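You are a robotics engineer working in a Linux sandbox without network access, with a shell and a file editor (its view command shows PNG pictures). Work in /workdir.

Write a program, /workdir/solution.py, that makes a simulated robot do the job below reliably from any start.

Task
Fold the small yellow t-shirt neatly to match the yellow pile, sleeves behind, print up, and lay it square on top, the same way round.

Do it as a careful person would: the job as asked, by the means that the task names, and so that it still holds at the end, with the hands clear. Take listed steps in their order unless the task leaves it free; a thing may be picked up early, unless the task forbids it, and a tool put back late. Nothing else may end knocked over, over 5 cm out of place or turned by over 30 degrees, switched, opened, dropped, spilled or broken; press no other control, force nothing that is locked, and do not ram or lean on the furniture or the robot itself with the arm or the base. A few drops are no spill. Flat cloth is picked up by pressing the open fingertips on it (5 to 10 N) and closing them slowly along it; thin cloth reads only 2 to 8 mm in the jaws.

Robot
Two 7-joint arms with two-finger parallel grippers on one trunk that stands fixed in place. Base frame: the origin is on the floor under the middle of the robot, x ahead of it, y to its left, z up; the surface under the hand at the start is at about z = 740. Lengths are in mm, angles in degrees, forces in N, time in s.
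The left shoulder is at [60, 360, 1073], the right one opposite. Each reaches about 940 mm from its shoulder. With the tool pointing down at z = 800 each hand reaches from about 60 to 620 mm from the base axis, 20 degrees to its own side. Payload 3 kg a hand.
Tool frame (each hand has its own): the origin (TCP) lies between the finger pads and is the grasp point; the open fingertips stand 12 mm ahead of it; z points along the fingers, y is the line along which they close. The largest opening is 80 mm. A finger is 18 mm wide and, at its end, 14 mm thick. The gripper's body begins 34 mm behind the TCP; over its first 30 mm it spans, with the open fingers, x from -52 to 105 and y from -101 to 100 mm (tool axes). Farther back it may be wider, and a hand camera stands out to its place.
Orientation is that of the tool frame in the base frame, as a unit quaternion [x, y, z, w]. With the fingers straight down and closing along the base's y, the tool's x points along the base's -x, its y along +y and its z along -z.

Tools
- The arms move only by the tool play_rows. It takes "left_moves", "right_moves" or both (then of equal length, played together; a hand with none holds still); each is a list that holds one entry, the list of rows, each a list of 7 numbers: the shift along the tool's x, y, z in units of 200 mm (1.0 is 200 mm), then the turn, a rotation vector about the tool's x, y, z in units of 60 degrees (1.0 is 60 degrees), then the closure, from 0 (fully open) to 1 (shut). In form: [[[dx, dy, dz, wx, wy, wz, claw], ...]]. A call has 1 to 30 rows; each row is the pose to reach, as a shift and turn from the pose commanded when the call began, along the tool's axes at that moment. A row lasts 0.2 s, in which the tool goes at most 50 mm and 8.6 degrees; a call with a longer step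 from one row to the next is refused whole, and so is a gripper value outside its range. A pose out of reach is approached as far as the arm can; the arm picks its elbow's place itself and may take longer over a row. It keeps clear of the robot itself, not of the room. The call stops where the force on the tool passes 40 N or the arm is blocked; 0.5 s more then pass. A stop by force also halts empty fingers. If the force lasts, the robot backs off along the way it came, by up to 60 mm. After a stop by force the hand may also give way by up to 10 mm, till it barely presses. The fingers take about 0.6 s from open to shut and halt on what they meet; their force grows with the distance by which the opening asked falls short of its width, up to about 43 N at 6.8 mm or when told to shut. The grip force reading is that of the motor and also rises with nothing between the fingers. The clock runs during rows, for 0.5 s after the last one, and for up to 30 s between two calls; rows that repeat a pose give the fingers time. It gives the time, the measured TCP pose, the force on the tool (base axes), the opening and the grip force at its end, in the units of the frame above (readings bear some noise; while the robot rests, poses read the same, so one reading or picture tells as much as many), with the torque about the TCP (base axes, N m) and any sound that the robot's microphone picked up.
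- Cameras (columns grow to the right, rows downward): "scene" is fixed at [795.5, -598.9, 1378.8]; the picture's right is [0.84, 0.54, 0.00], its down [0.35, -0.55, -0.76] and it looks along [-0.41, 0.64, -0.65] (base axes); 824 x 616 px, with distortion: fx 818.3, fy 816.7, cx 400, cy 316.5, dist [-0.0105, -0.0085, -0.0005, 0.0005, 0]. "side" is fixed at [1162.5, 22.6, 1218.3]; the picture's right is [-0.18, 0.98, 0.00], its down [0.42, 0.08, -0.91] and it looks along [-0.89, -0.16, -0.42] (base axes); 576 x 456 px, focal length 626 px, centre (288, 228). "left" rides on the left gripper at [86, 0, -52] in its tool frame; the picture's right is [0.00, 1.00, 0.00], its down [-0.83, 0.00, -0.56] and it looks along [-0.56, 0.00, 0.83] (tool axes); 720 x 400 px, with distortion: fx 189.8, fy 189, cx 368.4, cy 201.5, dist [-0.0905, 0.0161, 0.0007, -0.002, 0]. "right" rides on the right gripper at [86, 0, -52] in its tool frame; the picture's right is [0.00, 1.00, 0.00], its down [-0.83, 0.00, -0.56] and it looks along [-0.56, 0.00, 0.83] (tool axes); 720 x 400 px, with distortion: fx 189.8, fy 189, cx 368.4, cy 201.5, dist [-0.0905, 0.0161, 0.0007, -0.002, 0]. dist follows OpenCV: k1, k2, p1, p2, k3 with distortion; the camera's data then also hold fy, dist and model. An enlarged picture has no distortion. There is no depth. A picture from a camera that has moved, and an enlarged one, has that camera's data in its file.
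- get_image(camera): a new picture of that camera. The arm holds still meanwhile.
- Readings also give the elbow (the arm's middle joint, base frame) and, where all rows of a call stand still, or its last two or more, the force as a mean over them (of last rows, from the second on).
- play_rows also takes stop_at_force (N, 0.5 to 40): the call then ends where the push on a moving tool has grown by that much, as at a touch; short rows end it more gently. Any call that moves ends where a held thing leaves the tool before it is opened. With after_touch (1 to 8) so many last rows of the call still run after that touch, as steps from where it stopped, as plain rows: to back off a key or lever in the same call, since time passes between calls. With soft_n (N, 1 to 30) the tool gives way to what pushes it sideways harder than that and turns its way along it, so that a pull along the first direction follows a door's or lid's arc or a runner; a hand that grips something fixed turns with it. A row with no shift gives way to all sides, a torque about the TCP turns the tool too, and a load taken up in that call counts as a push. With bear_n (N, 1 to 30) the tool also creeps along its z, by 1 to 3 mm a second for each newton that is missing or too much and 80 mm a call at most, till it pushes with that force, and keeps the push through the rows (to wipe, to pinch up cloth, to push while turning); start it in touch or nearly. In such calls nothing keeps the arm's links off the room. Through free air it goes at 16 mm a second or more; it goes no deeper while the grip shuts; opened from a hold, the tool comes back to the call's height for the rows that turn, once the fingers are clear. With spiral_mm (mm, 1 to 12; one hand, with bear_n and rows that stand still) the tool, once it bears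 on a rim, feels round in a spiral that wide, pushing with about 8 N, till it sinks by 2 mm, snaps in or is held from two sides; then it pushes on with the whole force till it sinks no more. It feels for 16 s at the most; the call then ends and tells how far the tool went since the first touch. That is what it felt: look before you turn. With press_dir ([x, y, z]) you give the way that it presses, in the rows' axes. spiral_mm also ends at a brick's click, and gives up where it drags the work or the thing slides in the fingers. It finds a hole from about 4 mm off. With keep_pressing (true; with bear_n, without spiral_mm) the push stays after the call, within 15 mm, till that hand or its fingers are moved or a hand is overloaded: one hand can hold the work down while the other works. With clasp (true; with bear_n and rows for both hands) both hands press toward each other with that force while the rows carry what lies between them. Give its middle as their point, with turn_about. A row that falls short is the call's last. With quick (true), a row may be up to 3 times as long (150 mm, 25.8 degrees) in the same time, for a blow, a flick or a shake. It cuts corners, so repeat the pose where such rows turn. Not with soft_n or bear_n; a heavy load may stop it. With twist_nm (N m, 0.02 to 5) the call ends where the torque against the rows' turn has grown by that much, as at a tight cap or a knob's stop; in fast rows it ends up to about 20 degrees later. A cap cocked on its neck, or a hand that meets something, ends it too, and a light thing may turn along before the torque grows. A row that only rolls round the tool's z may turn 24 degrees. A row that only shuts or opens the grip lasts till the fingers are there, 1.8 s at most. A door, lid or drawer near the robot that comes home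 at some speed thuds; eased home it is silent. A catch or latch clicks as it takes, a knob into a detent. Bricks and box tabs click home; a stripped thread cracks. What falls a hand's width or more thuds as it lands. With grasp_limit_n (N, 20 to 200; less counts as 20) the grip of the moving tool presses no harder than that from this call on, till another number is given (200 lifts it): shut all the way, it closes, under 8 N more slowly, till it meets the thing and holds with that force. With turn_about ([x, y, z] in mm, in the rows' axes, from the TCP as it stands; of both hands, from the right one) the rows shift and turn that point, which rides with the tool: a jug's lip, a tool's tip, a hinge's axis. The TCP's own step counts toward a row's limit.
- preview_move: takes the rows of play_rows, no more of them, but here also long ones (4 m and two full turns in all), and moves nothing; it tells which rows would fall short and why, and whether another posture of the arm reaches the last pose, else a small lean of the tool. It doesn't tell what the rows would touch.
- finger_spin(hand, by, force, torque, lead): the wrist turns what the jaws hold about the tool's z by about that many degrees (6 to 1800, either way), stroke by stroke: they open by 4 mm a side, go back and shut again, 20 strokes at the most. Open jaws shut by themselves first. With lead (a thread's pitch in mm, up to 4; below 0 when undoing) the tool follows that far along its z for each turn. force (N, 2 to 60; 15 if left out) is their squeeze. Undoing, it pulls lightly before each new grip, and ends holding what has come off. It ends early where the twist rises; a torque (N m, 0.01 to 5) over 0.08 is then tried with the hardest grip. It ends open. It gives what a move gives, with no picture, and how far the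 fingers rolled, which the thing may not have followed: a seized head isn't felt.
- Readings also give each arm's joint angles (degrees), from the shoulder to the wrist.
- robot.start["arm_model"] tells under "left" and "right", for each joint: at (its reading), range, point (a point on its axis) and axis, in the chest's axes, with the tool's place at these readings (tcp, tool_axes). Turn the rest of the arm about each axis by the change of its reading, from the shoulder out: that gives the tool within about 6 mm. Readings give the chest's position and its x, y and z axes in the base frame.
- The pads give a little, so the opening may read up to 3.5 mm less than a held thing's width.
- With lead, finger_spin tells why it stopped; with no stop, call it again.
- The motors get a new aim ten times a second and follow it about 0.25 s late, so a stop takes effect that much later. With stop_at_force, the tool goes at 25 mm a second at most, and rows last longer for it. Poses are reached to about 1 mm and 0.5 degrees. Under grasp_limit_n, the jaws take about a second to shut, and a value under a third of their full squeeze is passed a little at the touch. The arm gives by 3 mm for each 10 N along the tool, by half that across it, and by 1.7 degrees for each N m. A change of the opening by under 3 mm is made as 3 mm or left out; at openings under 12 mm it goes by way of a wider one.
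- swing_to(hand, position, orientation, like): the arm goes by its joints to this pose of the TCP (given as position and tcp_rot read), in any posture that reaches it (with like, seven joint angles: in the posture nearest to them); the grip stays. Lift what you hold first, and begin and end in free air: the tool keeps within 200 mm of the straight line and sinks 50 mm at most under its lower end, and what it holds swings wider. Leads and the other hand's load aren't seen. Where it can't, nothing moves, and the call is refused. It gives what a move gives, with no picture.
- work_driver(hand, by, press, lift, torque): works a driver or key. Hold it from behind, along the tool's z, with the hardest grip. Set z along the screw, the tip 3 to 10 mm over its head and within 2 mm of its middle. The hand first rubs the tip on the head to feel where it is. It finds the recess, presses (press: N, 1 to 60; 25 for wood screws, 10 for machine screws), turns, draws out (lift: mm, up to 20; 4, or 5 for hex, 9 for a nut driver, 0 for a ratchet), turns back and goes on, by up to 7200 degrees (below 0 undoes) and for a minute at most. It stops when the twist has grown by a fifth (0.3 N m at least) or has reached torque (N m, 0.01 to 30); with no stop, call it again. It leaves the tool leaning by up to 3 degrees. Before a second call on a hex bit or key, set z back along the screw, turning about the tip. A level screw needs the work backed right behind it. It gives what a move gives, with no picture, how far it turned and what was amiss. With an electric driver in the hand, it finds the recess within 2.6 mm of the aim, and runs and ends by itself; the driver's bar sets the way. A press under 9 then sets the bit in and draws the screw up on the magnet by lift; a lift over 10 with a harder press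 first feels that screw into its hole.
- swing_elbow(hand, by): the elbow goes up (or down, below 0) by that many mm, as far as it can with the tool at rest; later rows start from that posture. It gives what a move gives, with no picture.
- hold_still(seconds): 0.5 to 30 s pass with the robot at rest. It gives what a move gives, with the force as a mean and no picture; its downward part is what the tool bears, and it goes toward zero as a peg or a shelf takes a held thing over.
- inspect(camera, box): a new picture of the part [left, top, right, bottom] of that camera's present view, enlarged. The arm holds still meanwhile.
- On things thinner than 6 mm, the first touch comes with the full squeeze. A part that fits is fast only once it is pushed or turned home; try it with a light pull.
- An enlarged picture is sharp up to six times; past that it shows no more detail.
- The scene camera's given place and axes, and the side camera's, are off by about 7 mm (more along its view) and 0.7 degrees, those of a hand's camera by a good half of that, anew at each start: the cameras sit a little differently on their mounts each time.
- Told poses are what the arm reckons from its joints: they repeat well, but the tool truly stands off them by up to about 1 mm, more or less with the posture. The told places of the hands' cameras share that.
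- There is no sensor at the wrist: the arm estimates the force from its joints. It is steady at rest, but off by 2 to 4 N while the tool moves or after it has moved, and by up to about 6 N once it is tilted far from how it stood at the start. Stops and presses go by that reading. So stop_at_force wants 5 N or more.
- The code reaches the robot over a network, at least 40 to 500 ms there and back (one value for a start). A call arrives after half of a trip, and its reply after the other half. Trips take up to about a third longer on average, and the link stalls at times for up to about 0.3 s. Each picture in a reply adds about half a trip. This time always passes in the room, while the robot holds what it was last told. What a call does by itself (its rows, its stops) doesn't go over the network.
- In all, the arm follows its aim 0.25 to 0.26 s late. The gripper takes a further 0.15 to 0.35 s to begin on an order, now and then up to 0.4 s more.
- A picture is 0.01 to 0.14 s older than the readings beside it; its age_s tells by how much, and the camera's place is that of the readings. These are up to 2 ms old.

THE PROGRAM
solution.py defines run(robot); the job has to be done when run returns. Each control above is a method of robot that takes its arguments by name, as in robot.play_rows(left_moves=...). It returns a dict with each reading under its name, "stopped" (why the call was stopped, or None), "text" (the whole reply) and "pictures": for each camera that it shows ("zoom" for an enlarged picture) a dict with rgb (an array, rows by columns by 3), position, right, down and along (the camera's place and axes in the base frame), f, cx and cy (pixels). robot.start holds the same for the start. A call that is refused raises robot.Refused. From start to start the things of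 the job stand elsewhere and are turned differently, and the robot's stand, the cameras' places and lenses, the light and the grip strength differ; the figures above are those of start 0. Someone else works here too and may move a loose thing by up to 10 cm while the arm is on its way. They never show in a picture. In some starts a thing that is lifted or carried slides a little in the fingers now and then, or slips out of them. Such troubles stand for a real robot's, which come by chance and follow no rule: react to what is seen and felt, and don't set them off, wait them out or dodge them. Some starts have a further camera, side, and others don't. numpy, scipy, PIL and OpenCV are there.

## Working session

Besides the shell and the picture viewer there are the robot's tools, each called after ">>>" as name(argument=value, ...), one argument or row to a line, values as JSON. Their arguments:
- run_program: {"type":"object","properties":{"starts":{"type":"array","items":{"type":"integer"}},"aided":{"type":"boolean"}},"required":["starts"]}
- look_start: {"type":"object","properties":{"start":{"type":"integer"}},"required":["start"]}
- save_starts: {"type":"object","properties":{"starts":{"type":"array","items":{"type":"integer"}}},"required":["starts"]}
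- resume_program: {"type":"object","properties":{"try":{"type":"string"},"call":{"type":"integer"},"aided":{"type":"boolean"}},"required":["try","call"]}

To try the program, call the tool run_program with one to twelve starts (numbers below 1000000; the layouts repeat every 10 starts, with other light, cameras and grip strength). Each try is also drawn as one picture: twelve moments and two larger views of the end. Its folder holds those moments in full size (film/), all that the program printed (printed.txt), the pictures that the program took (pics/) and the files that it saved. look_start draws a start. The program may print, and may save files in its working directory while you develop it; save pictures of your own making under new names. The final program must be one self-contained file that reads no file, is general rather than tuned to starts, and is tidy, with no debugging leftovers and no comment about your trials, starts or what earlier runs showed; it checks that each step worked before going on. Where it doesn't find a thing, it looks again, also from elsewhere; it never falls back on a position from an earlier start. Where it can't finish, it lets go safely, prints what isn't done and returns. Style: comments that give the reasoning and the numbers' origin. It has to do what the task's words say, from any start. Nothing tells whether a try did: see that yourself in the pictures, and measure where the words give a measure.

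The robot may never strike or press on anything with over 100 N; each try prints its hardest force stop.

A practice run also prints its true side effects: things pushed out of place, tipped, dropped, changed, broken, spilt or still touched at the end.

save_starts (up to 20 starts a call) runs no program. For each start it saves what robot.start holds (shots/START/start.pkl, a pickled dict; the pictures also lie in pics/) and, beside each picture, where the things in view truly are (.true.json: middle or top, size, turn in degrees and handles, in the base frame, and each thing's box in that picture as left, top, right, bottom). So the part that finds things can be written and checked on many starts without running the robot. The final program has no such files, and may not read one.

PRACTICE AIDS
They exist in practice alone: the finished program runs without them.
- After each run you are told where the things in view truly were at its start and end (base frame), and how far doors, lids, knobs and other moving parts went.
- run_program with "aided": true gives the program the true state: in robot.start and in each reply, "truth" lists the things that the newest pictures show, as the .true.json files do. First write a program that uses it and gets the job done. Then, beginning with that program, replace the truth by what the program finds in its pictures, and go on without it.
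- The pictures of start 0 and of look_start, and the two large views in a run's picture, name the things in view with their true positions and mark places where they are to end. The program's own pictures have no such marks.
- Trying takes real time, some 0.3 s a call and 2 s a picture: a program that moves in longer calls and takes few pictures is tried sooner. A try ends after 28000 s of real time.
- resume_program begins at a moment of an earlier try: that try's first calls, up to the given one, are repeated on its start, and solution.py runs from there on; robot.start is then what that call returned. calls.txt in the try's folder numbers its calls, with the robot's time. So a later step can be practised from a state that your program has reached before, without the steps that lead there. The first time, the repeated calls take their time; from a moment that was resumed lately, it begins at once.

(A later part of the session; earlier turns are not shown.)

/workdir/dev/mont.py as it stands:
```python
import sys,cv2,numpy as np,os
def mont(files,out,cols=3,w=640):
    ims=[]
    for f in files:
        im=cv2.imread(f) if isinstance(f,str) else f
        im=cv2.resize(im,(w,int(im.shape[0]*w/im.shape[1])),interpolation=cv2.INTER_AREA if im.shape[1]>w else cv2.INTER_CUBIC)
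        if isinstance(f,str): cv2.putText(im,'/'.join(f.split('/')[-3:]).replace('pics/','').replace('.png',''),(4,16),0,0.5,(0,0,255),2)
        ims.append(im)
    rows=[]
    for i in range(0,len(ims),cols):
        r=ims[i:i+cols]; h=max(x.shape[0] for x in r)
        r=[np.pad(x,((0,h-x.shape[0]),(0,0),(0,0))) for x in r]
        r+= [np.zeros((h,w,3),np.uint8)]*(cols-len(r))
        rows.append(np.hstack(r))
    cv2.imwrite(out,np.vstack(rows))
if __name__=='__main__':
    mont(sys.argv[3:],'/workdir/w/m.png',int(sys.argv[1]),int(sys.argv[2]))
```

>>> run_program(
  starts=[150,151,152,153,154,155,156,157,158,159,160,167],
  aided=true,
)

```text
start 150: the program ran to its end; ended at 213 s after 70 calls; force stops 0; side effects: none; picture: runs/016_start150/film.png
truly, at the start (base frame, mm): small yellow t-shirt middle [663.0, -218.0, 770.0], its own corners (two of the hem, then the upper outer ends) [[629.0, -236.0, 747.0], [657.0, -237.0, 741.0], [725.0, -300.0, 741.0], [628.0, -120.0, 741.0]], the middle of its top edge [704.0, -190.0, 741.0], 21% lying open; folded yellow t-shirt middle [382.0, -171.0, 771.0], turned -86.0 degrees; folded yellow t-shirt middle [394.0, -165.0, 750.0], turned -88.0 degrees; black bottle pump middle [952.0, -71.0, 816.0], turned 0.0 degrees
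truly, at the end (base frame, mm): small yellow t-shirt middle [370.0, -187.0, 798.0], its own corners (two of the hem, then the upper outer ends) [[432.0, -166.0, 783.0], [431.0, -177.0, 791.0], [417.0, -157.0, 794.0], [436.0, -216.0, 799.0]], the middle of its top edge [503.0, -189.0, 788.0], 29% lying open; green cuticle gel bottle middle [295.0, 788.0, 777.0], turned -85.0 degrees; blue primer bottle middle [385.0, 788.0, 777.0], turned -96.0 degrees; pink base coat bottle middle [340.0, 854.0, 777.0], turned -87.0 degrees; white top coat bottle middle [475.0, 788.0, 777.0], turned -86.0 degrees; red color coat bottle middle [430.0, 854.0, 777.0], turned -93.0 degrees; bamboo towel tray middle [380.0, 620.0, 751.0], turned -90.0 degrees; black bottle holder middle [570.0, 752.0, 751.0], turned -90.0 degrees
The shirt lies folded on the pile.

start 151: the program ran to its end; ended at 402 s after 118 calls; force stops 0; side effects: none; picture: runs/016_start151/film.png
truly, at the start (base frame, mm): small yellow t-shirt middle [699.0, -44.0, 770.0], its own corners (two of the hem, then the upper outer ends) [[665.0, -61.0, 747.0], [692.0, -62.0, 741.0], [760.0, -127.0, 741.0], [666.0, 55.0, 741.0]], the middle of its top edge [740.0, -16.0, 741.0], 21% lying open; folded yellow t-shirt middle [388.0, -41.0, 771.0], turned -93.0 degrees; folded yellow t-shirt middle [398.0, -41.0, 750.0], turned -96.0 degrees; black bottle pump middle [952.0, 29.0, 816.0], turned 0.0 degrees
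truly, at the end (base frame, mm): small yellow t-shirt middle [632.0, 92.0, 748.0], its own corners (two of the hem, then the upper outer ends) [[547.0, 306.0, 742.0], [612.0, 297.0, 741.0], [614.0, -26.0, 745.0], [678.0, 1.0, 745.0]], the middle of its top edge [653.0, -95.0, 742.0], 51% lying open; bamboo towel tray middle [380.0, 720.0, 751.0], turned -90.0 degrees; green cuticle gel bottle middle [295.0, 888.0, 777.0], turned -85.0 degrees; blue primer bottle middle [385.0, 888.0, 777.0], turned -96.0 degrees; white top coat bottle middle [475.0, 888.0, 777.0], turned -86.0 degrees; pink base coat bottle middle [340.0, 954.0, 777.0], turned -87.0 degrees; red color coat bottle middle [430.0, 954.0, 777.0], turned -93.0 degrees; black bottle holder middle [570.0, 852.0, 751.0], turned -90.0 degrees
Starting over: the print is not up
Not done: the shirt is not folded and on the pile.

start 152: the program ran to its end; ended at 332 s after 135 calls; force stops 0; side effects: kid tee is still touched; picture: runs/016_start152/film.png
truly, at the start (base frame, mm): small yellow t-shirt middle [692.0, -66.0, 770.0], its own corners (two of the hem, then the upper outer ends) [[654.0, -68.0, 747.0], [679.0, -80.0, 741.0], [716.0, -166.0, 741.0], [700.0, 38.0, 741.0]], the middle of its top edge [741.0, -57.0, 741.0], 21% lying open; folded yellow t-shirt middle [371.0, 6.0, 771.0], turned -95.0 degrees; folded yellow t-shirt middle [381.0, 4.0, 750.0], turned -98.0 degrees
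truly, at the end (base frame, mm): small yellow t-shirt middle [527.0, 87.0, 749.0], its own corners (two of the hem, then the upper outer ends) [[545.0, -164.0, 745.0], [625.0, 54.0, 743.0], [334.0, 258.0, 751.0], [740.0, 62.0, 747.0]], the middle of its top edge [557.0, 247.0, 742.0], 56% lying open; folded yellow t-shirt middle [381.0, 4.0, 750.0], turned -98.0 degrees; folded yellow t-shirt middle [371.0, 6.0, 771.0], turned -95.0 degrees
Starting over: the left arm fell short
Starting over: the right arm fell short
Starting over: the right arm fell short
Starting over: the right arm fell short
Starting over: the right arm fell short
Starting over: the right arm fell short
Starting over: the right arm fell short
Starting over: the right arm fell short
Starting over: the right arm fell short
Starting over: the right arm fell short
Starting over: the right arm fell short
Starting over: the right arm fell short
Starting over: the right arm fell short
Starting over: the right arm fell short
Starting over: the right arm fell short
Starting over: the right arm fell short
Starting over: the right arm fell short
Starting over: the right arm fell short
Starting over: the right arm fell short
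Starting over: the right arm fell short
Not done: the shirt is not folded and on the pile.

start 153: the program ran to its end; ended at 404 s after 123 calls; force stops 0; side effects: none; picture: runs/016_start153/film.png
truly, at the start (base frame, mm): small yellow t-shirt middle [719.0, 203.0, 771.0], its own corners (two of the hem, then the upper outer ends) [[682.0, 193.0, 747.0], [709.0, 186.0, 741.0], [763.0, 110.0, 741.0], [706.0, 306.0, 741.0]], the middle of its top edge [765.0, 222.0, 741.0], 22% lying open; folded yellow t-shirt middle [423.0, 229.0, 771.0], turned -94.0 degrees; folded yellow t-shirt middle [433.0, 228.0, 750.0], turned -97.0 degrees
truly, at the end (base frame, mm): small yellow t-shirt middle [639.0, 375.0, 747.0], its own corners (two of the hem, then the upper outer ends) [[381.0, 332.0, 742.0], [524.0, 605.0, 745.0], [806.0, 459.0, 741.0], [615.0, 143.0, 746.0]], the middle of its top edge [800.0, 275.0, 742.0], 85% lying open; bamboo towel tray middle [430.0, 970.0, 751.0], turned -90.0 degrees
Not done: the shirt is not folded and on the pile.

start 154: the program ran to its end; ended at 397 s after 150 calls; force stops 0; side effects: none; picture: runs/016_start154/film.png
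truly, at the start (base frame, mm): small yellow t-shirt middle [662.0, 45.0, 770.0], its own corners (two of the hem, then the upper outer ends) [[624.0, 40.0, 747.0], [650.0, 30.0, 741.0], [691.0, -54.0, 741.0], [665.0, 149.0, 741.0]], the middle of its top edge [710.0, 56.0, 741.0], 21% lying open; folded yellow t-shirt middle [388.0, 2.0, 771.0], turned -94.0 degrees; folded yellow t-shirt middle [398.0, 2.0, 750.0], turned -96.0 degrees; black bottle pump middle [952.0, -71.0, 816.0], turned 0.0 degrees
truly, at the end (base frame, mm): small yellow t-shirt middle [394.0, 4.0, 795.0], its own corners (two of the hem, then the upper outer ends) [[481.0, 108.0, 767.0], [493.0, -65.0, 789.0], [454.0, 32.0, 789.0], [444.0, 10.0, 787.0]], the middle of its top edge [503.0, -10.0, 782.0], 30% lying open; bamboo towel tray middle [380.0, 770.0, 751.0], turned -90.0 degrees; blue primer bottle middle [385.0, 938.0, 777.0], turned -96.0 degrees; white top coat bottle middle [475.0, 938.0, 777.0], turned -86.0 degrees; red color coat bottle middle [430.0, 1004.0, 777.0], turned -93.0 degrees; black bottle holder middle [570.0, 902.0, 751.0], turned -90.0 degrees
Starting over: stopped in row 17 (left hand): the arm was blocked (arm near the other arm); the commanded pose is now the measured one
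Starting over: the pile is not to be seen
Starting over: the pile is not to be seen
Starting over: the pile is not to be seen
Starting over: the pile is not to be seen
Starting over: the pile is not to be seen
Starting over: the pile is not to be seen
Starting over: the pile is not to be seen
Not done: the shirt is not folded and on the pile.

start 155: the program ran to its end; ended at 260 s after 91 calls; force stops 0; side effects: none; picture: runs/016_start155/film.png
truly, at the start (base frame, mm): small yellow t-shirt middle [731.0, -117.0, 770.0], its own corners (two of the hem, then the upper outer ends) [[697.0, -134.0, 747.0], [724.0, -135.0, 741.0], [791.0, -200.0, 741.0], [698.0, -18.0, 741.0]], the middle of its top edge [772.0, -90.0, 741.0], 22% lying open; folded yellow t-shirt middle [430.0, -63.0, 771.0], turned -84.0 degrees; folded yellow t-shirt middle [441.0, -54.0, 750.0], turned -86.0 degrees
truly, at the end (base frame, mm): small yellow t-shirt middle [424.0, -59.0, 796.0], its own corners (two of the hem, then the upper outer ends) [[511.0, 16.0, 792.0], [522.0, -101.0, 800.0], [469.0, -16.0, 806.0], [467.0, -42.0, 786.0]], the middle of its top edge [529.0, -50.0, 785.0], 28% lying open; green cuticle gel bottle middle [345.0, 888.0, 777.0], turned -85.0 degrees; bamboo towel tray middle [430.0, 720.0, 751.0], turned -90.0 degrees; blue primer bottle middle [435.0, 888.0, 777.0], turned -96.0 degrees; pink base coat bottle middle [390.0, 954.0, 777.0], turned -87.0 degrees; white top coat bottle middle [525.0, 888.0, 777.0], turned -86.0 degrees; red color coat bottle middle [480.0, 954.0, 777.0], turned -93.0 degrees
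The shirt lies folded on the pile.

start 156: the program ran to its end; ended at 426 s after 138 calls; force stops 0; side effects: kid tee is still touched; picture: runs/016_start156/film.png
truly, at the start (base frame, mm): small yellow t-shirt middle [721.0, -224.0, 770.0], its own corners (two of the hem, then the upper outer ends) [[689.0, -203.0, 747.0], [702.0, -227.0, 741.0], [679.0, -318.0, 741.0], [790.0, -146.0, 741.0]], the middle of its top edge [765.0, -246.0, 741.0], 22% lying open; folded yellow t-shirt middle [472.0, -56.0, 771.0], turned -139.0 degrees; folded yellow t-shirt middle [478.0, -64.0, 750.0], turned -142.0 degrees
truly, at the end (base frame, mm): small yellow t-shirt middle [677.0, -12.0, 810.0], its own corners (two of the hem, then the upper outer ends) [[706.0, -207.0, 746.0], [707.0, -202.0, 812.0], [649.0, 84.0, 919.0], [643.0, 96.0, 924.0]], the middle of its top edge [693.0, 180.0, 742.0], 21% lying open; folded yellow t-shirt middle [472.0, -56.0, 771.0], turned -139.0 degrees; folded yellow t-shirt middle [478.0, -64.0, 750.0], turned -142.0 degrees; black bottle pump middle [923.0, -423.0, 816.0], turned -45.0 degrees; black bottle pump middle [870.0, -476.0, 816.0], turned -45.0 degrees; black bottle pump middle [977.0, -370.0, 816.0], turned -45.0 degrees; purple backbar bottle middle [989.0, -480.0, 801.0], turned -42.0 degrees; green backbar bottle middle [922.0, -547.0, 801.0], turned -43.0 degrees; orange backbar bottle middle [1056.0, -413.0, 801.0], turned -49.0 degrees
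Starting over: the shirt is not where it was laid

start 157: the program ran to its end; ended at 424 s after 135 calls; force stops 0; side effects: kid tee is still touched; picture: runs/016_start157/film.png
truly, at the start (base frame, mm): small yellow t-shirt middle [659.0, -272.0, 770.0], its own corners (two of the hem, then the upper outer ends) [[629.0, -295.0, 747.0], [656.0, -291.0, 741.0], [735.0, -342.0, 741.0], [609.0, -181.0, 741.0]], the middle of its top edge [695.0, -237.0, 741.0], 21% lying open; black bottle pump middle [952.0, -171.0, 816.0], turned 0.0 degrees; folded yellow t-shirt middle [375.0, -236.0, 771.0], turned -91.0 degrees; purple towel middle [644.0, 378.0, 761.0], its own corners [[745.0, 456.0, 746.0], [662.0, 373.0, 742.0], [704.0, 287.0, 743.0], [509.0, 394.0, 743.0]], 29% lying open; folded yellow t-shirt middle [385.0, -234.0, 750.0], turned -93.0 degrees; black bottle pump middle [952.0, -246.0, 816.0], turned 0.0 degrees
truly, at the end (base frame, mm): small yellow t-shirt middle [513.0, 58.0, 752.0], its own corners (two of the hem, then the upper outer ends) [[471.0, 253.0, 741.0], [474.0, 184.0, 742.0], [597.0, -87.0, 753.0], [587.0, 75.0, 741.0]], the middle of its top edge [583.0, -89.0, 749.0], 39% lying open; folded yellow t-shirt middle [385.0, -234.0, 750.0], turned -93.0 degrees; folded yellow t-shirt middle [375.0, -236.0, 771.0], turned -91.0 degrees; white top coat bottle middle [475.0, 688.0, 777.0], turned -86.0 degrees; bamboo towel tray middle [380.0, 520.0, 751.0], turned -90.0 degrees; black bottle holder middle [570.0, 652.0, 751.0], turned -90.0 degrees; black bottle pump middle [952.0, -171.0, 816.0], turned 0.0 degrees; black bottle pump middle [952.0, -246.0, 816.0], turned 0.0 degrees

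start 158: the program ran to its end; ended at 425 s after 137 calls; force stops 0; side effects: none; picture: runs/016_start158/film.png
truly, at the start (base frame, mm): small yellow t-shirt middle [678.0, 50.0, 770.0], its own corners (two of the hem, then the upper outer ends) [[640.0, 47.0, 747.0], [665.0, 35.0, 741.0], [702.0, -50.0, 741.0], [685.0, 153.0, 741.0]], the middle of its top edge [727.0, 59.0, 741.0], 21% lying open; folded yellow t-shirt middle [359.0, 22.0, 771.0], turned -87.0 degrees; folded yellow t-shirt middle [369.0, 27.0, 750.0], turned -90.0 degrees; black bottle pump middle [952.0, 129.0, 816.0], turned 0.0 degrees; black bottle pump middle [952.0, 54.0, 816.0], turned 0.0 degrees; black bottle pump middle [952.0, -21.0, 816.0], turned 0.0 degrees
truly, at the end (base frame, mm): small yellow t-shirt middle [581.0, 304.0, 750.0], its own corners (two of the hem, then the upper outer ends) [[456.0, 421.0, 754.0], [421.0, 288.0, 746.0], [704.0, 250.0, 774.0], [634.0, 368.0, 741.0]], the middle of its top edge [728.0, 199.0, 763.0], 59% lying open; purple towel middle [644.0, 678.0, 761.0], its own corners [[745.0, 756.0, 746.0], [661.0, 673.0, 742.0], [703.0, 587.0, 743.0], [509.0, 694.0, 743.0]], 29% lying open; bamboo towel tray middle [380.0, 820.0, 751.0], turned -90.0 degrees

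start 159: the program ran to its end; ended at 400 s after 118 calls; force stops 0; side effects: none; picture: runs/016_start159/film.png
truly, at the start (base frame, mm): small yellow t-shirt middle [644.0, -107.0, 771.0], its own corners (two of the hem, then the upper outer ends) [[610.0, -124.0, 747.0], [637.0, -125.0, 741.0], [705.0, -190.0, 741.0], [611.0, -8.0, 741.0]], the middle of its top edge [685.0, -79.0, 741.0], 21% lying open; folded yellow t-shirt middle [383.0, -195.0, 771.0], turned -87.0 degrees; folded yellow t-shirt middle [394.0, -189.0, 750.0], turned -90.0 degrees
truly, at the end (base frame, mm): small yellow t-shirt middle [576.0, 72.0, 747.0], its own corners (two of the hem, then the upper outer ends) [[678.0, -114.0, 751.0], [600.0, -163.0, 743.0], [354.0, 76.0, 742.0], [508.0, 182.0, 748.0]], the middle of its top edge [532.0, 259.0, 742.0], 64% lying open; green cuticle gel bottle middle [295.0, 788.0, 777.0], turned -85.0 degrees; blue primer bottle middle [385.0, 788.0, 777.0], turned -96.0 degrees; pink base coat bottle middle [340.0, 854.0, 777.0], turned -87.0 degrees; red color coat bottle middle [430.0, 854.0, 777.0], turned -93.0 degrees; white top coat bottle middle [475.0, 788.0, 777.0], turned -86.0 degrees; bamboo towel tray middle [380.0, 620.0, 751.0], turned -90.0 degrees; black bottle holder middle [570.0, 752.0, 751.0], turned -90.0 degrees
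Starting over: the cloth slipped out of the left hand
Not done: the shirt is not folded and on the pile.

start 160: the program ran to its end; ended at 396 s after 113 calls; force stops 0; side effects: none; picture: runs/016_start160/film.png
truly, at the start (base frame, mm): small yellow t-shirt middle [663.0, -218.0, 770.0], its own corners (two of the hem, then the upper outer ends) [[629.0, -236.0, 747.0], [657.0, -236.0, 741.0], [725.0, -300.0, 741.0], [628.0, -120.0, 741.0]], the middle of its top edge [704.0, -190.0, 741.0], 21% lying open; folded yellow t-shirt middle [382.0, -171.0, 771.0], turned -86.0 degrees; folded yellow t-shirt middle [394.0, -165.0, 750.0], turned -88.0 degrees
truly, at the end (base frame, mm): small yellow t-shirt middle [547.0, 112.0, 748.0], its own corners (two of the hem, then the upper outer ends) [[551.0, 352.0, 742.0], [702.0, 258.0, 749.0], [469.0, 33.0, 767.0], [328.0, 102.0, 741.0]], the middle of its top edge [538.0, 16.0, 742.0], 61% lying open; green cuticle gel bottle middle [295.0, 788.0, 777.0], turned -85.0 degrees; blue primer bottle middle [385.0, 788.0, 777.0], turned -96.0 degrees; pink base coat bottle middle [340.0, 854.0, 777.0], turned -87.0 degrees; white top coat bottle middle [475.0, 788.0, 777.0], turned -86.0 degrees; red color coat bottle middle [430.0, 854.0, 777.0], turned -93.0 degrees; bamboo towel tray middle [380.0, 620.0, 751.0], turned -90.0 degrees; black bottle holder middle [570.0, 752.0, 751.0], turned -90.0 degrees
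Not done: the shirt is not folded and on the pile.

start 167: the program ran to its end; ended at 396 s after 129 calls; force stops 0; side effects: none; picture: runs/016_start167/film.png
truly, at the start (base frame, mm): small yellow t-shirt middle [659.0, -272.0, 770.0], its own corners (two of the hem, then the upper outer ends) [[629.0, -295.0, 747.0], [656.0, -291.0, 741.0], [735.0, -342.0, 741.0], [609.0, -181.0, 741.0]], the middle of its top edge [695.0, -237.0, 741.0], 21% lying open; folded yellow t-shirt middle [375.0, -236.0, 771.0], turned -91.0 degrees; folded yellow t-shirt middle [385.0, -234.0, 750.0], turned -93.0 degrees
truly, at the end (base frame, mm): small yellow t-shirt middle [480.0, 57.0, 752.0], its own corners (two of the hem, then the upper outer ends) [[464.0, -68.0, 742.0], [390.0, -65.0, 742.0], [552.0, 148.0, 741.0], [692.0, 45.0, 741.0]], the middle of its top edge [518.0, 217.0, 742.0], 48% lying open; pink base coat bottle middle [340.0, 754.0, 777.0], turned -87.0 degrees; green cuticle gel bottle middle [295.0, 688.0, 777.0], turned -85.0 degrees; blue primer bottle middle [385.0, 688.0, 777.0], turned -96.0 degrees; red color coat bottle middle [430.0, 754.0, 777.0], turned -93.0 degrees; white top coat bottle middle [475.0, 688.0, 777.0], turned -86.0 degrees; bamboo towel tray middle [380.0, 520.0, 751.0], turned -90.0 degrees; black bottle holder middle [570.0, 652.0, 751.0], turned -90.0 degrees
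Starting over: the shirt is not where it was laid
Not done: the shirt is not folded and on the pile.
```

```bash
cd /workdir; for d in runs/016_*; do echo "== ${d#runs/}"; awk '/^  t=/{t=$1} /^(TAIL|lay|CREASE|STRIP|REDO|END|MISHAP|WEDGED|EMPTY|corner)/{ if($1=="TAIL") printf "T%d ", $3; else if($1=="lay") printf "[%s %s %s c%s s%s] ", t,$2,substr($4,1,1),$3,$12; else if($1=="corner") printf "corner "; else if ($1=="MISHAP") printf "MISHAP(%s %s %s) ", $3,$4,$5; else if ($1=="CREASE"||$1=="STRIP"||$1=="END") {match($0,/flaws \[[^]]*\]/); printf "%s%s ", substr($1,1,2), substr($0,RSTART+6,RLENGTH-6)} else printf "%s ", $1}' $d/log.txt | sed 's/  */ /g' | cut -c1-1100; echo; done
```

```text
== 016_start150
T205 T393 [t=66.7 ends l c1.83 s0] [t=101.1 side r c1.37 s0] CR[0.2 0.5 0.8 1. 0.9 0.8] [t=143.1 drape r c0.71 s0] ST[0.3 0.1 0.1 0.2 0.2] EN[0.4 0.6 0.5 0.2 0.4 0. 0.6] 

== 016_start151
T267 T423 [t=62.1 ends l c5.98 s0] [t=94.7 hem l c3.71 s0] [t=130.2 side r c2.11 s0] CR[0.6 2.1 2.2 3.5 3.5 0.2] [t=173.6 hem l c3.71 s0] corner T353 T348 T379 T409 [t=296.1 ends l c6.2 s0] [t=333.6 side r c2.11 s0] CR[0.3 0.5 0.7 0.7 0.6 0.2] [t=377.2 drape r c3.49 s0] MISHAP(print is not) 

== 016_start152
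T277 T390 [t=58.8 ends l c5.53 s0] [t=92.2 side l c2.61 s0] CR[0.3 0.3 1.4 3. 1.9 0.2] corner T367 T418 [t=166.8 ends l c5.22 s0] [t=200.3 hem l c4.06 s0] [t=241.8 side l c4.75 s60] CR[0.9 0.5 2.2 4.3 5.5 2.8] corner T445 [t=289.9 ends l c5.38 s0] MISHAP(left arm fell) MISHAP(right arm fell) MISHAP(right arm fell) MISHAP(right arm fell) MISHAP(right arm fell) MISHAP(right arm fell) MISHAP(right arm fell) MISHAP(right arm fell) MISHAP(right arm fell) MISHAP(right arm fell) MISHAP(right arm fell) MISHAP(right arm fell) MISHAP(right arm fell) MISHAP(right arm fell) MISHAP(right arm fell) MISHAP(right arm fell) MISHAP(right arm fell) MISHAP(right arm fell) MISHAP(right arm fell) MISHAP(right arm fell) 

== 016_start153
T232 T392 [t=70.1 ends l c13.59 s0] corner T424 [t=125.1 ends l c13.51 s0] corner T318 T371 T353 T345 [t=255.8 ends l c14.09 s0] [t=291.3 hem l c9.86 s0] corner T397 [t=351.7 ends l c13.59 s0] [t=384.3 hem l c9.86 s0] 

== 016_start154
T225 T430 [t=53.0 ends l c6.62 s0] [t=88.2 side l c2.1 s0] CR[0.4 0.2 0.2 1.4 0.5 0.2] [t=128.5 side l c4.71 s60] CR[0.4 0.4 1. 0.4 0.2 0.3] [t=163.8 drape l c4.83 s0] ST[ 0.7 -0.2 1.1 0.4 0.5] REDO [t=195.4 drape l c4.36 s0] ST[1. 0. 0.9 0.3 0.5] MISHAP(in row 17) MISHAP(pile is not) MISHAP(pile is not) MISHAP(pile is not) MISHAP(pile is not) MISHAP(pile is not) MISHAP(pile is not) MISHAP(pile is not) 

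== 016_start155
T261 T445 [t=57.9 ends l c6.94 s0] [t=86.7 side l c1.48 s0] CR[0.4 0.2 0.5 1.1 1.1 0.3] [t=131.5 side l c3.56 s0] CR[0.6 0.5 0.4 0.2 0.3 0.2] [t=166.3 drape l c1.68 s0] ST[ 1.1 -0.2 0.7 0.2 0.7] REDO [t=198.7 drape l c1.75 s0] ST[ 0.7 -0. 0.6 0.1 0.6] EN[0.3 0.7 0.6 0.9 0.3 0.8 0.2] 

== 016_start156
T267 T467 [t=55.0 ends l c11.74 s0] [t=91.2 side l c6.58 s85] MISHAP(shirt is not) corner T399 [t=153.4 ends l c13.23 s0] corner T418 [t=197.2 ends l c12.19 s0] [t=224.6 side l c7.79 s85] CR[2.4 6.2 5.6 3.5 3.6 1.8] corner T368 T358 T403 [t=325.4 ends l c13.06 s0] corner T378 T390 [t=390.4 ends l c13.27 s0] [t=418.9 side l c7.79 s85] 

== 016_start157
T241 T435 [t=72.2 ends l c1.13 s0] [t=113.3 side l c2.74 s0] CR[0.4 0.2 0.3 1. 0.3 0.3] [t=148.2 drape l c0.82 s0] ST[0.7 0.6 0.1 0.4 0.3] EN[0.2 0.8 0.1 1.6 0.6 0.2 0.2] T320 T385 T413 [t=302.3 ends l c1.13 s0] [t=337.5 side l c2.74 s0] CR[0.7 2.3 2.4 1.5 0.6 0.7] corner T357 T364 

== 016_start158
T234 T407 T399 [t=90.5 ends l c5.99 s0] [t=127.7 side r c3.01 s0] CR[0.3 0.3 0.3 0.7 0.5 0.3] [t=171.1 drape r c4.29 s0] ST[1.6 0.1 0.6 0.9 0.7] REDO [t=201.1 drape r c2.43 s0] ST[ 1. -0.3 0.4 1.2 0.3] EN[0.2 1.3 0.1 2.1 0.3 0.2 0.8] T183 T291 T387 T394 [t=367.7 ends l c5.84 s0] [t=405.1 hem l c4.23 s0] 

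== 016_start159
T226 T432 [t=70.2 ends l c1.75 s0] [t=103.6 side l c1.26 s0] MISHAP(cloth slipped out) T385 T409 [t=159.7 ends l c1.82 s0] [t=188.9 side l c2.25 s0] CR[0.3 1.5 3. 4.6 3.4 0.9] [t=234.8 side l c1.32 s0] CR[0.8 1.9 2. 2.9 0.6 0.3] corner T400 [t=288.9 ends l c1.76 s0] corner T451 [t=344.3 ends l c1.72 s0] [t=377.7 side l c1.32 s0] 

== 016_start160
T265 T395 [t=70.5 ends l c1.8 s0] [t=109.8 side r c1.32 s0] CR[0.4 0.2 1. 2.6 2.4 0.6] [t=151.4 side r c1.22 s0] CR[0.4 0.5 0.6 0.9 1.3 0.3] [t=188.1 side r c1.32 s0] CR[0.3 0.8 1.1 2.6 2. 0.6] [t=227.0 side r c1.22 s0] CR[0.3 1.6 2.1 3.8 3. 0.4] corner T361 T371 T449 [t=340.1 ends l c1.94 s0] [t=373.8 side r c1.22 s0] 

== 016_start167
T238 T452 [t=63.3 ends l c0.82 s0] [t=104.5 side l c1.27 s0] CR[ 2.5 1.2 7.3 12.5 7.5 0.6] corner T454 [t=172.6 ends l c0.82 s0] [t=208.2 side l c1.27 s0] CR[0.4 3. 2.9 2.3 1. 0.5] corner T373 T403 [t=284.1 ends l c0.83 s0] [t=316.6 side l c1.27 s0] MISHAP(shirt is not) [t=365.4 hem l c0.99 s0] corner 
```

```bash
cd /workdir && cat dev/pick.py; grep -h "^END" runs/016_*/log.txt; python3 dev/pick.py 016 6 260 "strip|end\.|scene|side\.jpg$" 2>&1 | tail -3; ls runs/016_start150
```

```text
import sys,glob,os,re,cv2,numpy as np
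# usage: pick.py RUN cols size pattern [prev-pattern]
run,cols,size,pat=sys.argv[1],int(sys.argv[2]),int(sys.argv[3]),sys.argv[4]; prev=sys.argv[5] if len(sys.argv)>5 else ''
T=[]
for d in sorted(glob.glob(f'/workdir/runs/{run}*')):
    F=sorted(glob.glob(d+'/v*.jpg'))
    for i,f in enumerate(F):
        if re.search(pat,os.path.basename(f)) and re.search(prev,os.path.basename(F[i-1])):
            im=cv2.imread(f); im=cv2.resize(im,(size,int(size*im.shape[0]/im.shape[1])),interpolation=cv2.INTER_AREA); im=np.pad(im,((0,size-im.shape[0]),(0,0),(0,0)))
            cv2.putText(im,d.split('start')[1]+' '+os.path.basename(f)[1:-4],(3,14),0,.5,(0,0,255),2); T.append(im)
T+=[np.zeros_like(T[0])]*(-len(T)%cols)
cv2.imwrite('/workdir/w/m.png',np.vstack([np.hstack(T[i:i+cols]) for i in range(0,len(T),cols)])); print(len(T))
END [-118.3  111.8] [-82.3 104.4] size 230.0 187.0 band (21+12j) flaws [0.4 0.6 0.5 0.2 0.4 0.  0.6] top 823.0
END [-105.5  105.2] [-104.8   96.9] size 211.0 202.0 band (21+11j) flaws [0.3 0.7 0.6 0.9 0.3 0.8 0.2] top 820.0
END [-107.6  115.8] [-108.4  106.9] size 223.0 215.0 band (19-5j) flaws [0.2 0.8 0.1 1.6 0.6 0.2 0.2] top 827.0
END [-113.3  107. ] [-107.4  117.2] size 220.0 225.0 band (23+8j) flaws [0.2 1.3 0.1 2.1 0.3 0.2 0.8] top 827.0
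60
calls.txt
film
film.png
log.txt
pics
printed.txt
solution.py
v01_pile.jpg
v02_room.jpg
v03_heap.jpg
v04_tail.jpg
v05_tail.jpg
v06_side.jpg
v07_crease.jpg
v08_strip.jpg
v09_pile.jpg
v10_scene.jpg
v11_side.jpg
v12_end.jpg
v13_scene.jpg
v14_side.jpg
```

```bash
cd /workdir && python3 dev/mont.py 6 320 runs/016_start150/v{08_strip,10_scene,11_side,12_end,13_scene,14_side}.jpg $(for s in 155 157 158; do ls runs/016_start$s/v*_end.jpg | head -1 | while read f; do n=$(basename $f | cut -c2-3); n=$((10#$n)); for k in -4 -2 -1 0 1 2; do ls runs/016_start$s/v$(printf %02d $((n+k)))_*; done; done; done)
```

```text
(no output)
```

View /workdir/w/m.png

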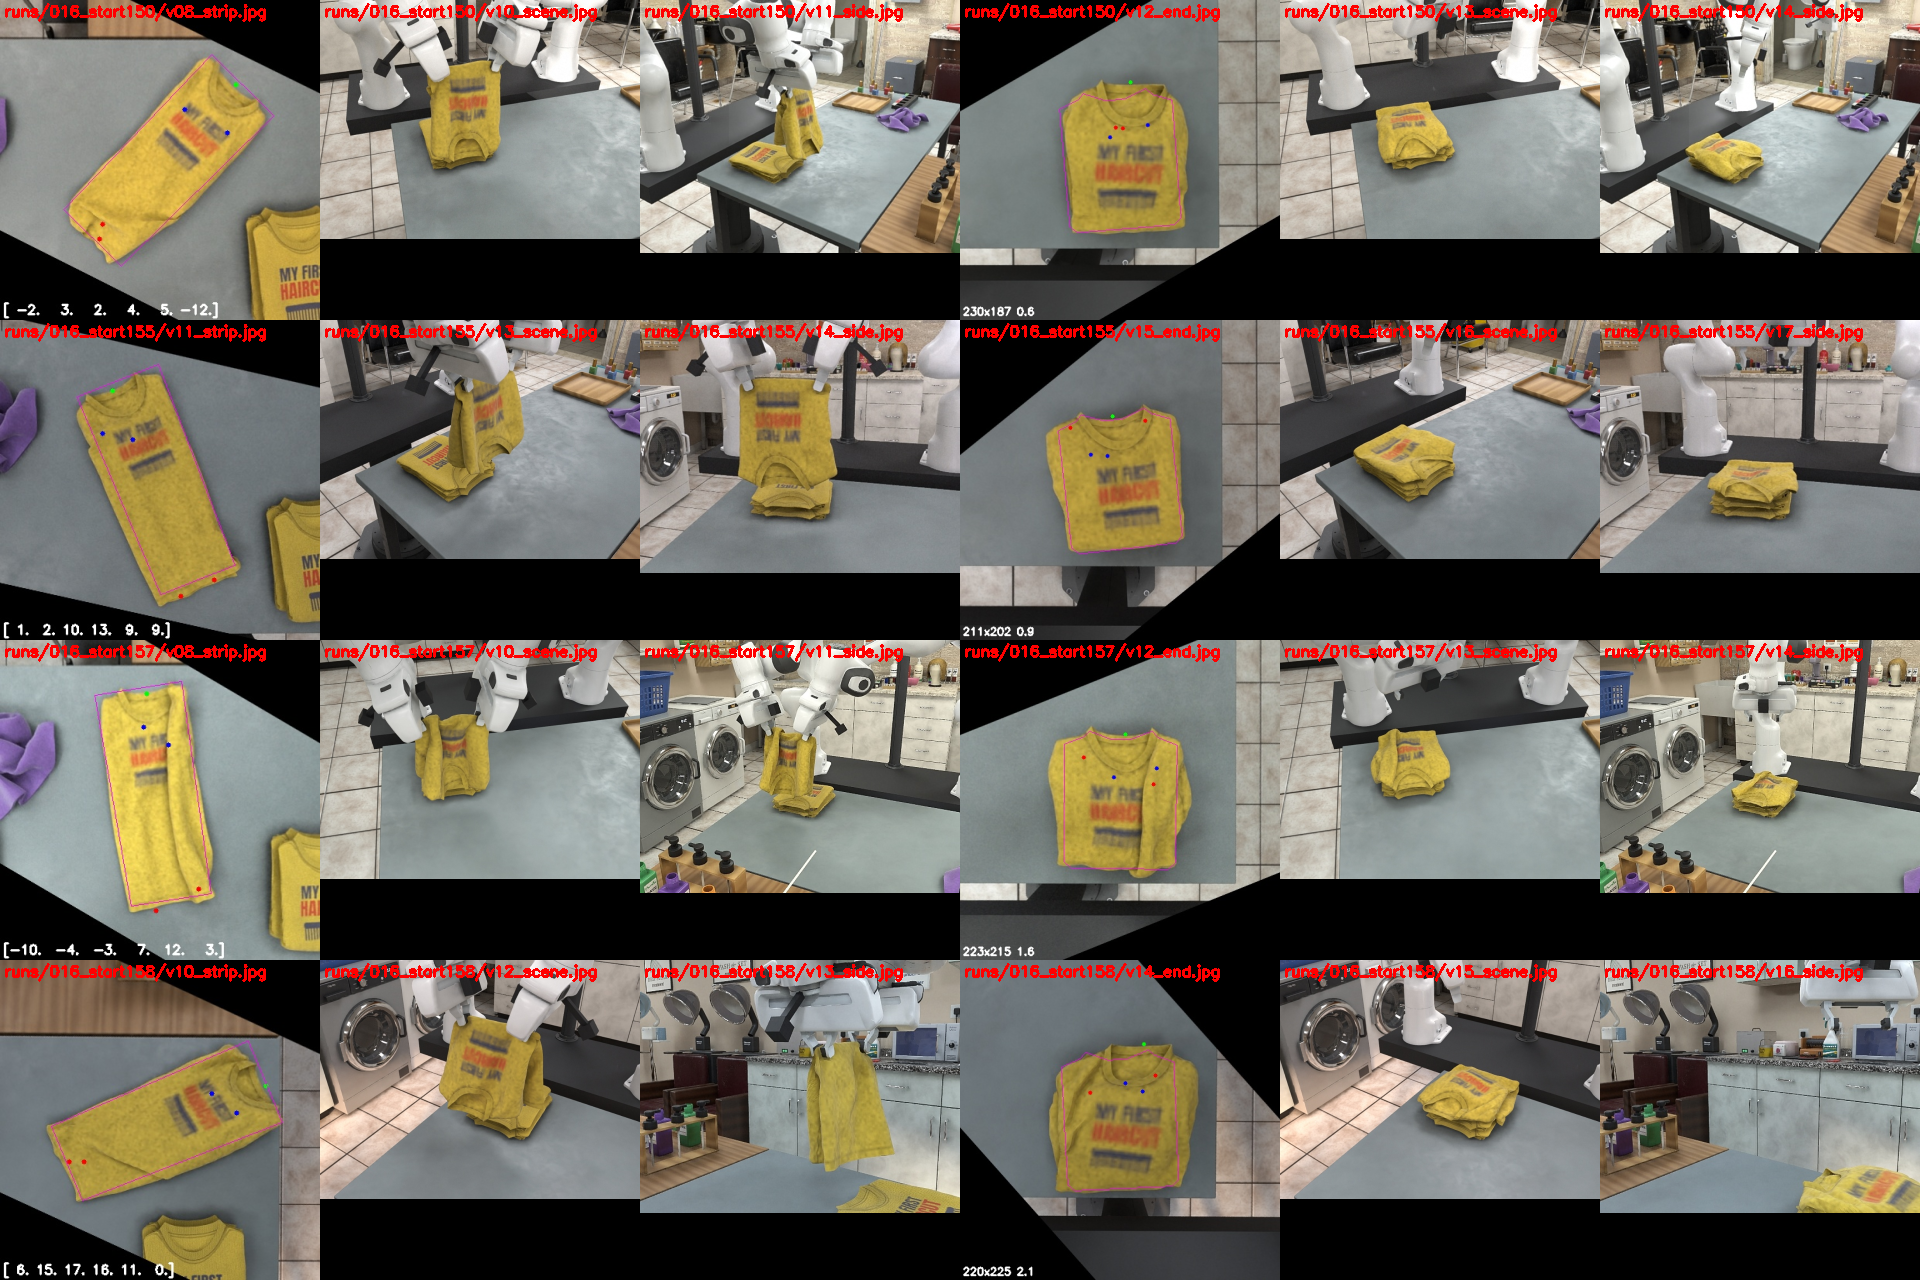

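```bash
cd /workdir && cat > dev/pairs.py <<'E'
import sys,glob,os,re,cv2,numpy as np
# usage: pairs.py RUN cols size pattern : each match with the picture after it
run,cols,size,pat=sys.argv[1],int(sys.argv[2]),int(sys.argv[3]),sys.argv[4]; lo,hi=(int(sys.argv[5]),int(sys.argv[6])) if len(sys.argv)>5 else (0,99)
T=[]
for d in sorted(glob.glob(f'/workdir/runs/{run}*')):
    F=sorted(glob.glob(d+'/v*.jpg'))
    for i,f in enumerate(F[:-1]):
        if re.search(pat,os.path.basename(f)) and not re.search('scene',F[i-1]):
            for g in F[i:i+2]:
                im=cv2.imread(g); k=im.shape[0]//12; im=cv2.resize(im[k:-k,k:-k] if 0 else im,(size,size),interpolation=cv2.INTER_AREA)
                cv2.putText(im,d.split('start')[1]+' '+os.path.basename(g)[1:-4],(3,14),0,.5,(0,0,255),2); T.append(im)
print(len(T)//2); T=T[2*lo:2*hi]
T+=[np.zeros_like(T[0])]*(-len(T)%cols)
cv2.imwrite('/workdir/w/m.png',np.vstack([np.hstack(T[i:i+cols]) for i in range(0,len(T),cols)]))
E
python3 dev/pairs.py 016 6 320 "_side" 0 15; grep -h "^CREASE" runs/016_*/log.txt | cut -c1-200
```

```text
24
CREASE at (-5.03+6.02j) 4.08 offset [  2.9 -14.4] flaws [0.2 0.5 0.8 1.  0.9 0.8] sleeve 15.487361 end 411.78 [83.3 82.5 81.7 83.  79.7 71.2 57.4] 
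CREASE at (17.86+6.67j) 14.23 offset [ 17.4 -53. ] flaws [0.6 2.1 2.2 3.5 3.5 0.2] sleeve 42.632328 end 360.25 [102.1  89.7  73.9  63.9  51.   34.3  22.2] 
CREASE at (0.22-5.42j) 0.45 offset [-10.2   2.2] flaws [0.3 0.5 0.7 0.7 0.6 0.2] sleeve 13.828429 end 394.21 [72.8 76.5 76.6 78.3 79.8 79.3 77.6] 
CREASE at (18.07+28.98j) 10.47 offset [ -6.9 -45.6] flaws [0.3 0.3 1.4 3.  1.9 0.2] sleeve 35.11339 end 403.22 [77.3 71.2 64.7 57.9 50.4 45.7 34.9] 
CREASE at (7.49+0.39j) 32.52 offset [ 45.7 -64.7] flaws [0.9 0.5 2.2 4.3 5.5 2.8] sleeve 102.50178 end 402.09 [100.3 137.3 106.4  83.1  62.5  36.9  17. ] 
CREASE at (-2.24+5.69j) 2.86 offset [-10.5 -21.1] flaws [0.4 0.2 0.2 1.4 0.5 0.2] sleeve 7.8736095 end 404.43 [72.5 71.5 70.8 68.1 65.7 59.9 57.2] 
CREASE at (32.5-26.95j) 3.54 offset [2.9 6.3] flaws [0.4 0.4 1.  0.4 0.2 0.3] sleeve 27.293783 end 381.69 [89.9 83.5 87.4 86.7 86.9 85.4 83.4] 
CREASE at (-7.37-0.44j) 4.1 offset [  4.4 -17.1] flaws [0.4 0.2 0.5 1.1 1.1 0.3] sleeve 9.958043 end 410.0 [86.3 85.8 81.  79.6 75.6 66.6 60.8] 
CREASE at (-0.3-5.14j) 2.95 offset [ 3.1 -3.4] flaws [0.6 0.5 0.4 0.2 0.3 0.2] sleeve 15.460117 end 404.08 [87.8 86.5 83.5 81.6 80.7 79.6 74.4] 
CREASE at (45.72-12.52j) -16.48 offset [-52.6  20.2] flaws [2.4 6.2 5.6 3.5 3.6 1.8] sleeve 79.57035 end 294.34 [ 17.3  48.8  65.4  87.4 106.2 109.  100.6] face up
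CREASE at (25.04+7.02j) 3.16 offset [ -9.7 -15.2] flaws [0.4 0.2 0.3 1.  0.3 0.3] sleeve 11.960871 end 403.55 [78.  74.1 69.9 66.8 65.5 66.7 66.8] 
CREASE at (32.66+10.63j) 1.48 offset [-10.3 -22.3] flaws [0.7 2.3 2.4 1.5 0.6 0.7] sleeve 19.557566 end 369.6 [69.  69.4 71.9 73.2 68.5 52.  52.1] 
CREASE at (5.55-14.22j) 0.83 offset [-0.5 10.1] flaws [0.3 0.3 0.3 0.7 0.5 0.3] sleeve 12.212586 end 395.53 [80.8 86.9 87.  88.  87.4 88.2 85. ] 
CREASE at (20.44+18.87j) 9.23 offset [ -1.1 -68.6] flaws [0.3 1.5 3.  4.6 3.4 0.9] sleeve 10.295798 end 356.89 [77.1 68.9 61.9 55.3 37.1 13.1  1.3] 
CREASE at (28.08+29.67j) 3.23 offset [-31.4 -43.4] flaws [0.8 1.9 2.  2.9 0.6 0.3] sleeve 26.36525 end 374.47 [54.2 51.3 47.3 43.9 39.6 35.2 38.5] 
CREASE at (3.61+6.88j) 8.94 offset [  9.6 -38.3] flaws [0.4 0.2 1.  2.6 2.4 0.6] sleeve 20.398561 end 412.03 [88.4 87.8 80.8 74.1 64.3 52.9 40. ] 
CREASE at (8.76-1.02j) 6.2 offset [ 12.5 -14.2] flaws [0.4 0.5 0.6 0.9 1.3 0.3] sleeve 10.356856 end 396.41 [97.6 90.9 87.  82.  79.3 73.6 63.6] 
CREASE at (5.27+9.11j) 11.01 offset [  1.3 -38.6] flaws [0.3 0.8 1.1 2.6 2.  0.6] sleeve 18.408499 end 397.48 [90.8 72.7 71.5 66.  58.8 51.8 42.1] 
CREASE at (0.29+16.72j) 12.25 offset [  2.5 -57.6] flaws [0.3 1.6 2.1 3.8 3.  0.4] sleeve 17.618855 end 384.93 [83.4 78.2 67.9 56.  49.2 34.8 19.2] 
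CREASE at (-26.15+90.63j) 24.27 offset [ -37.3 -187.5] flaws [ 2.5  1.2  7.3 12.5  7.5  0.6] sleeve 66.26198 end 366.28 [  41.3   21.1   -1.7  -26.8  -54.   -84.7 -118.5] 
CREASE at (10.87+3.91j) 2.13 offset [-15.5 -34.6] flaws [0.4 3.  2.9 2.3 1.  0.5] sleeve 19.406761 end 350.09 [68.7 63.6 59.3 56.4 55.4 49.1 36.1] 
```

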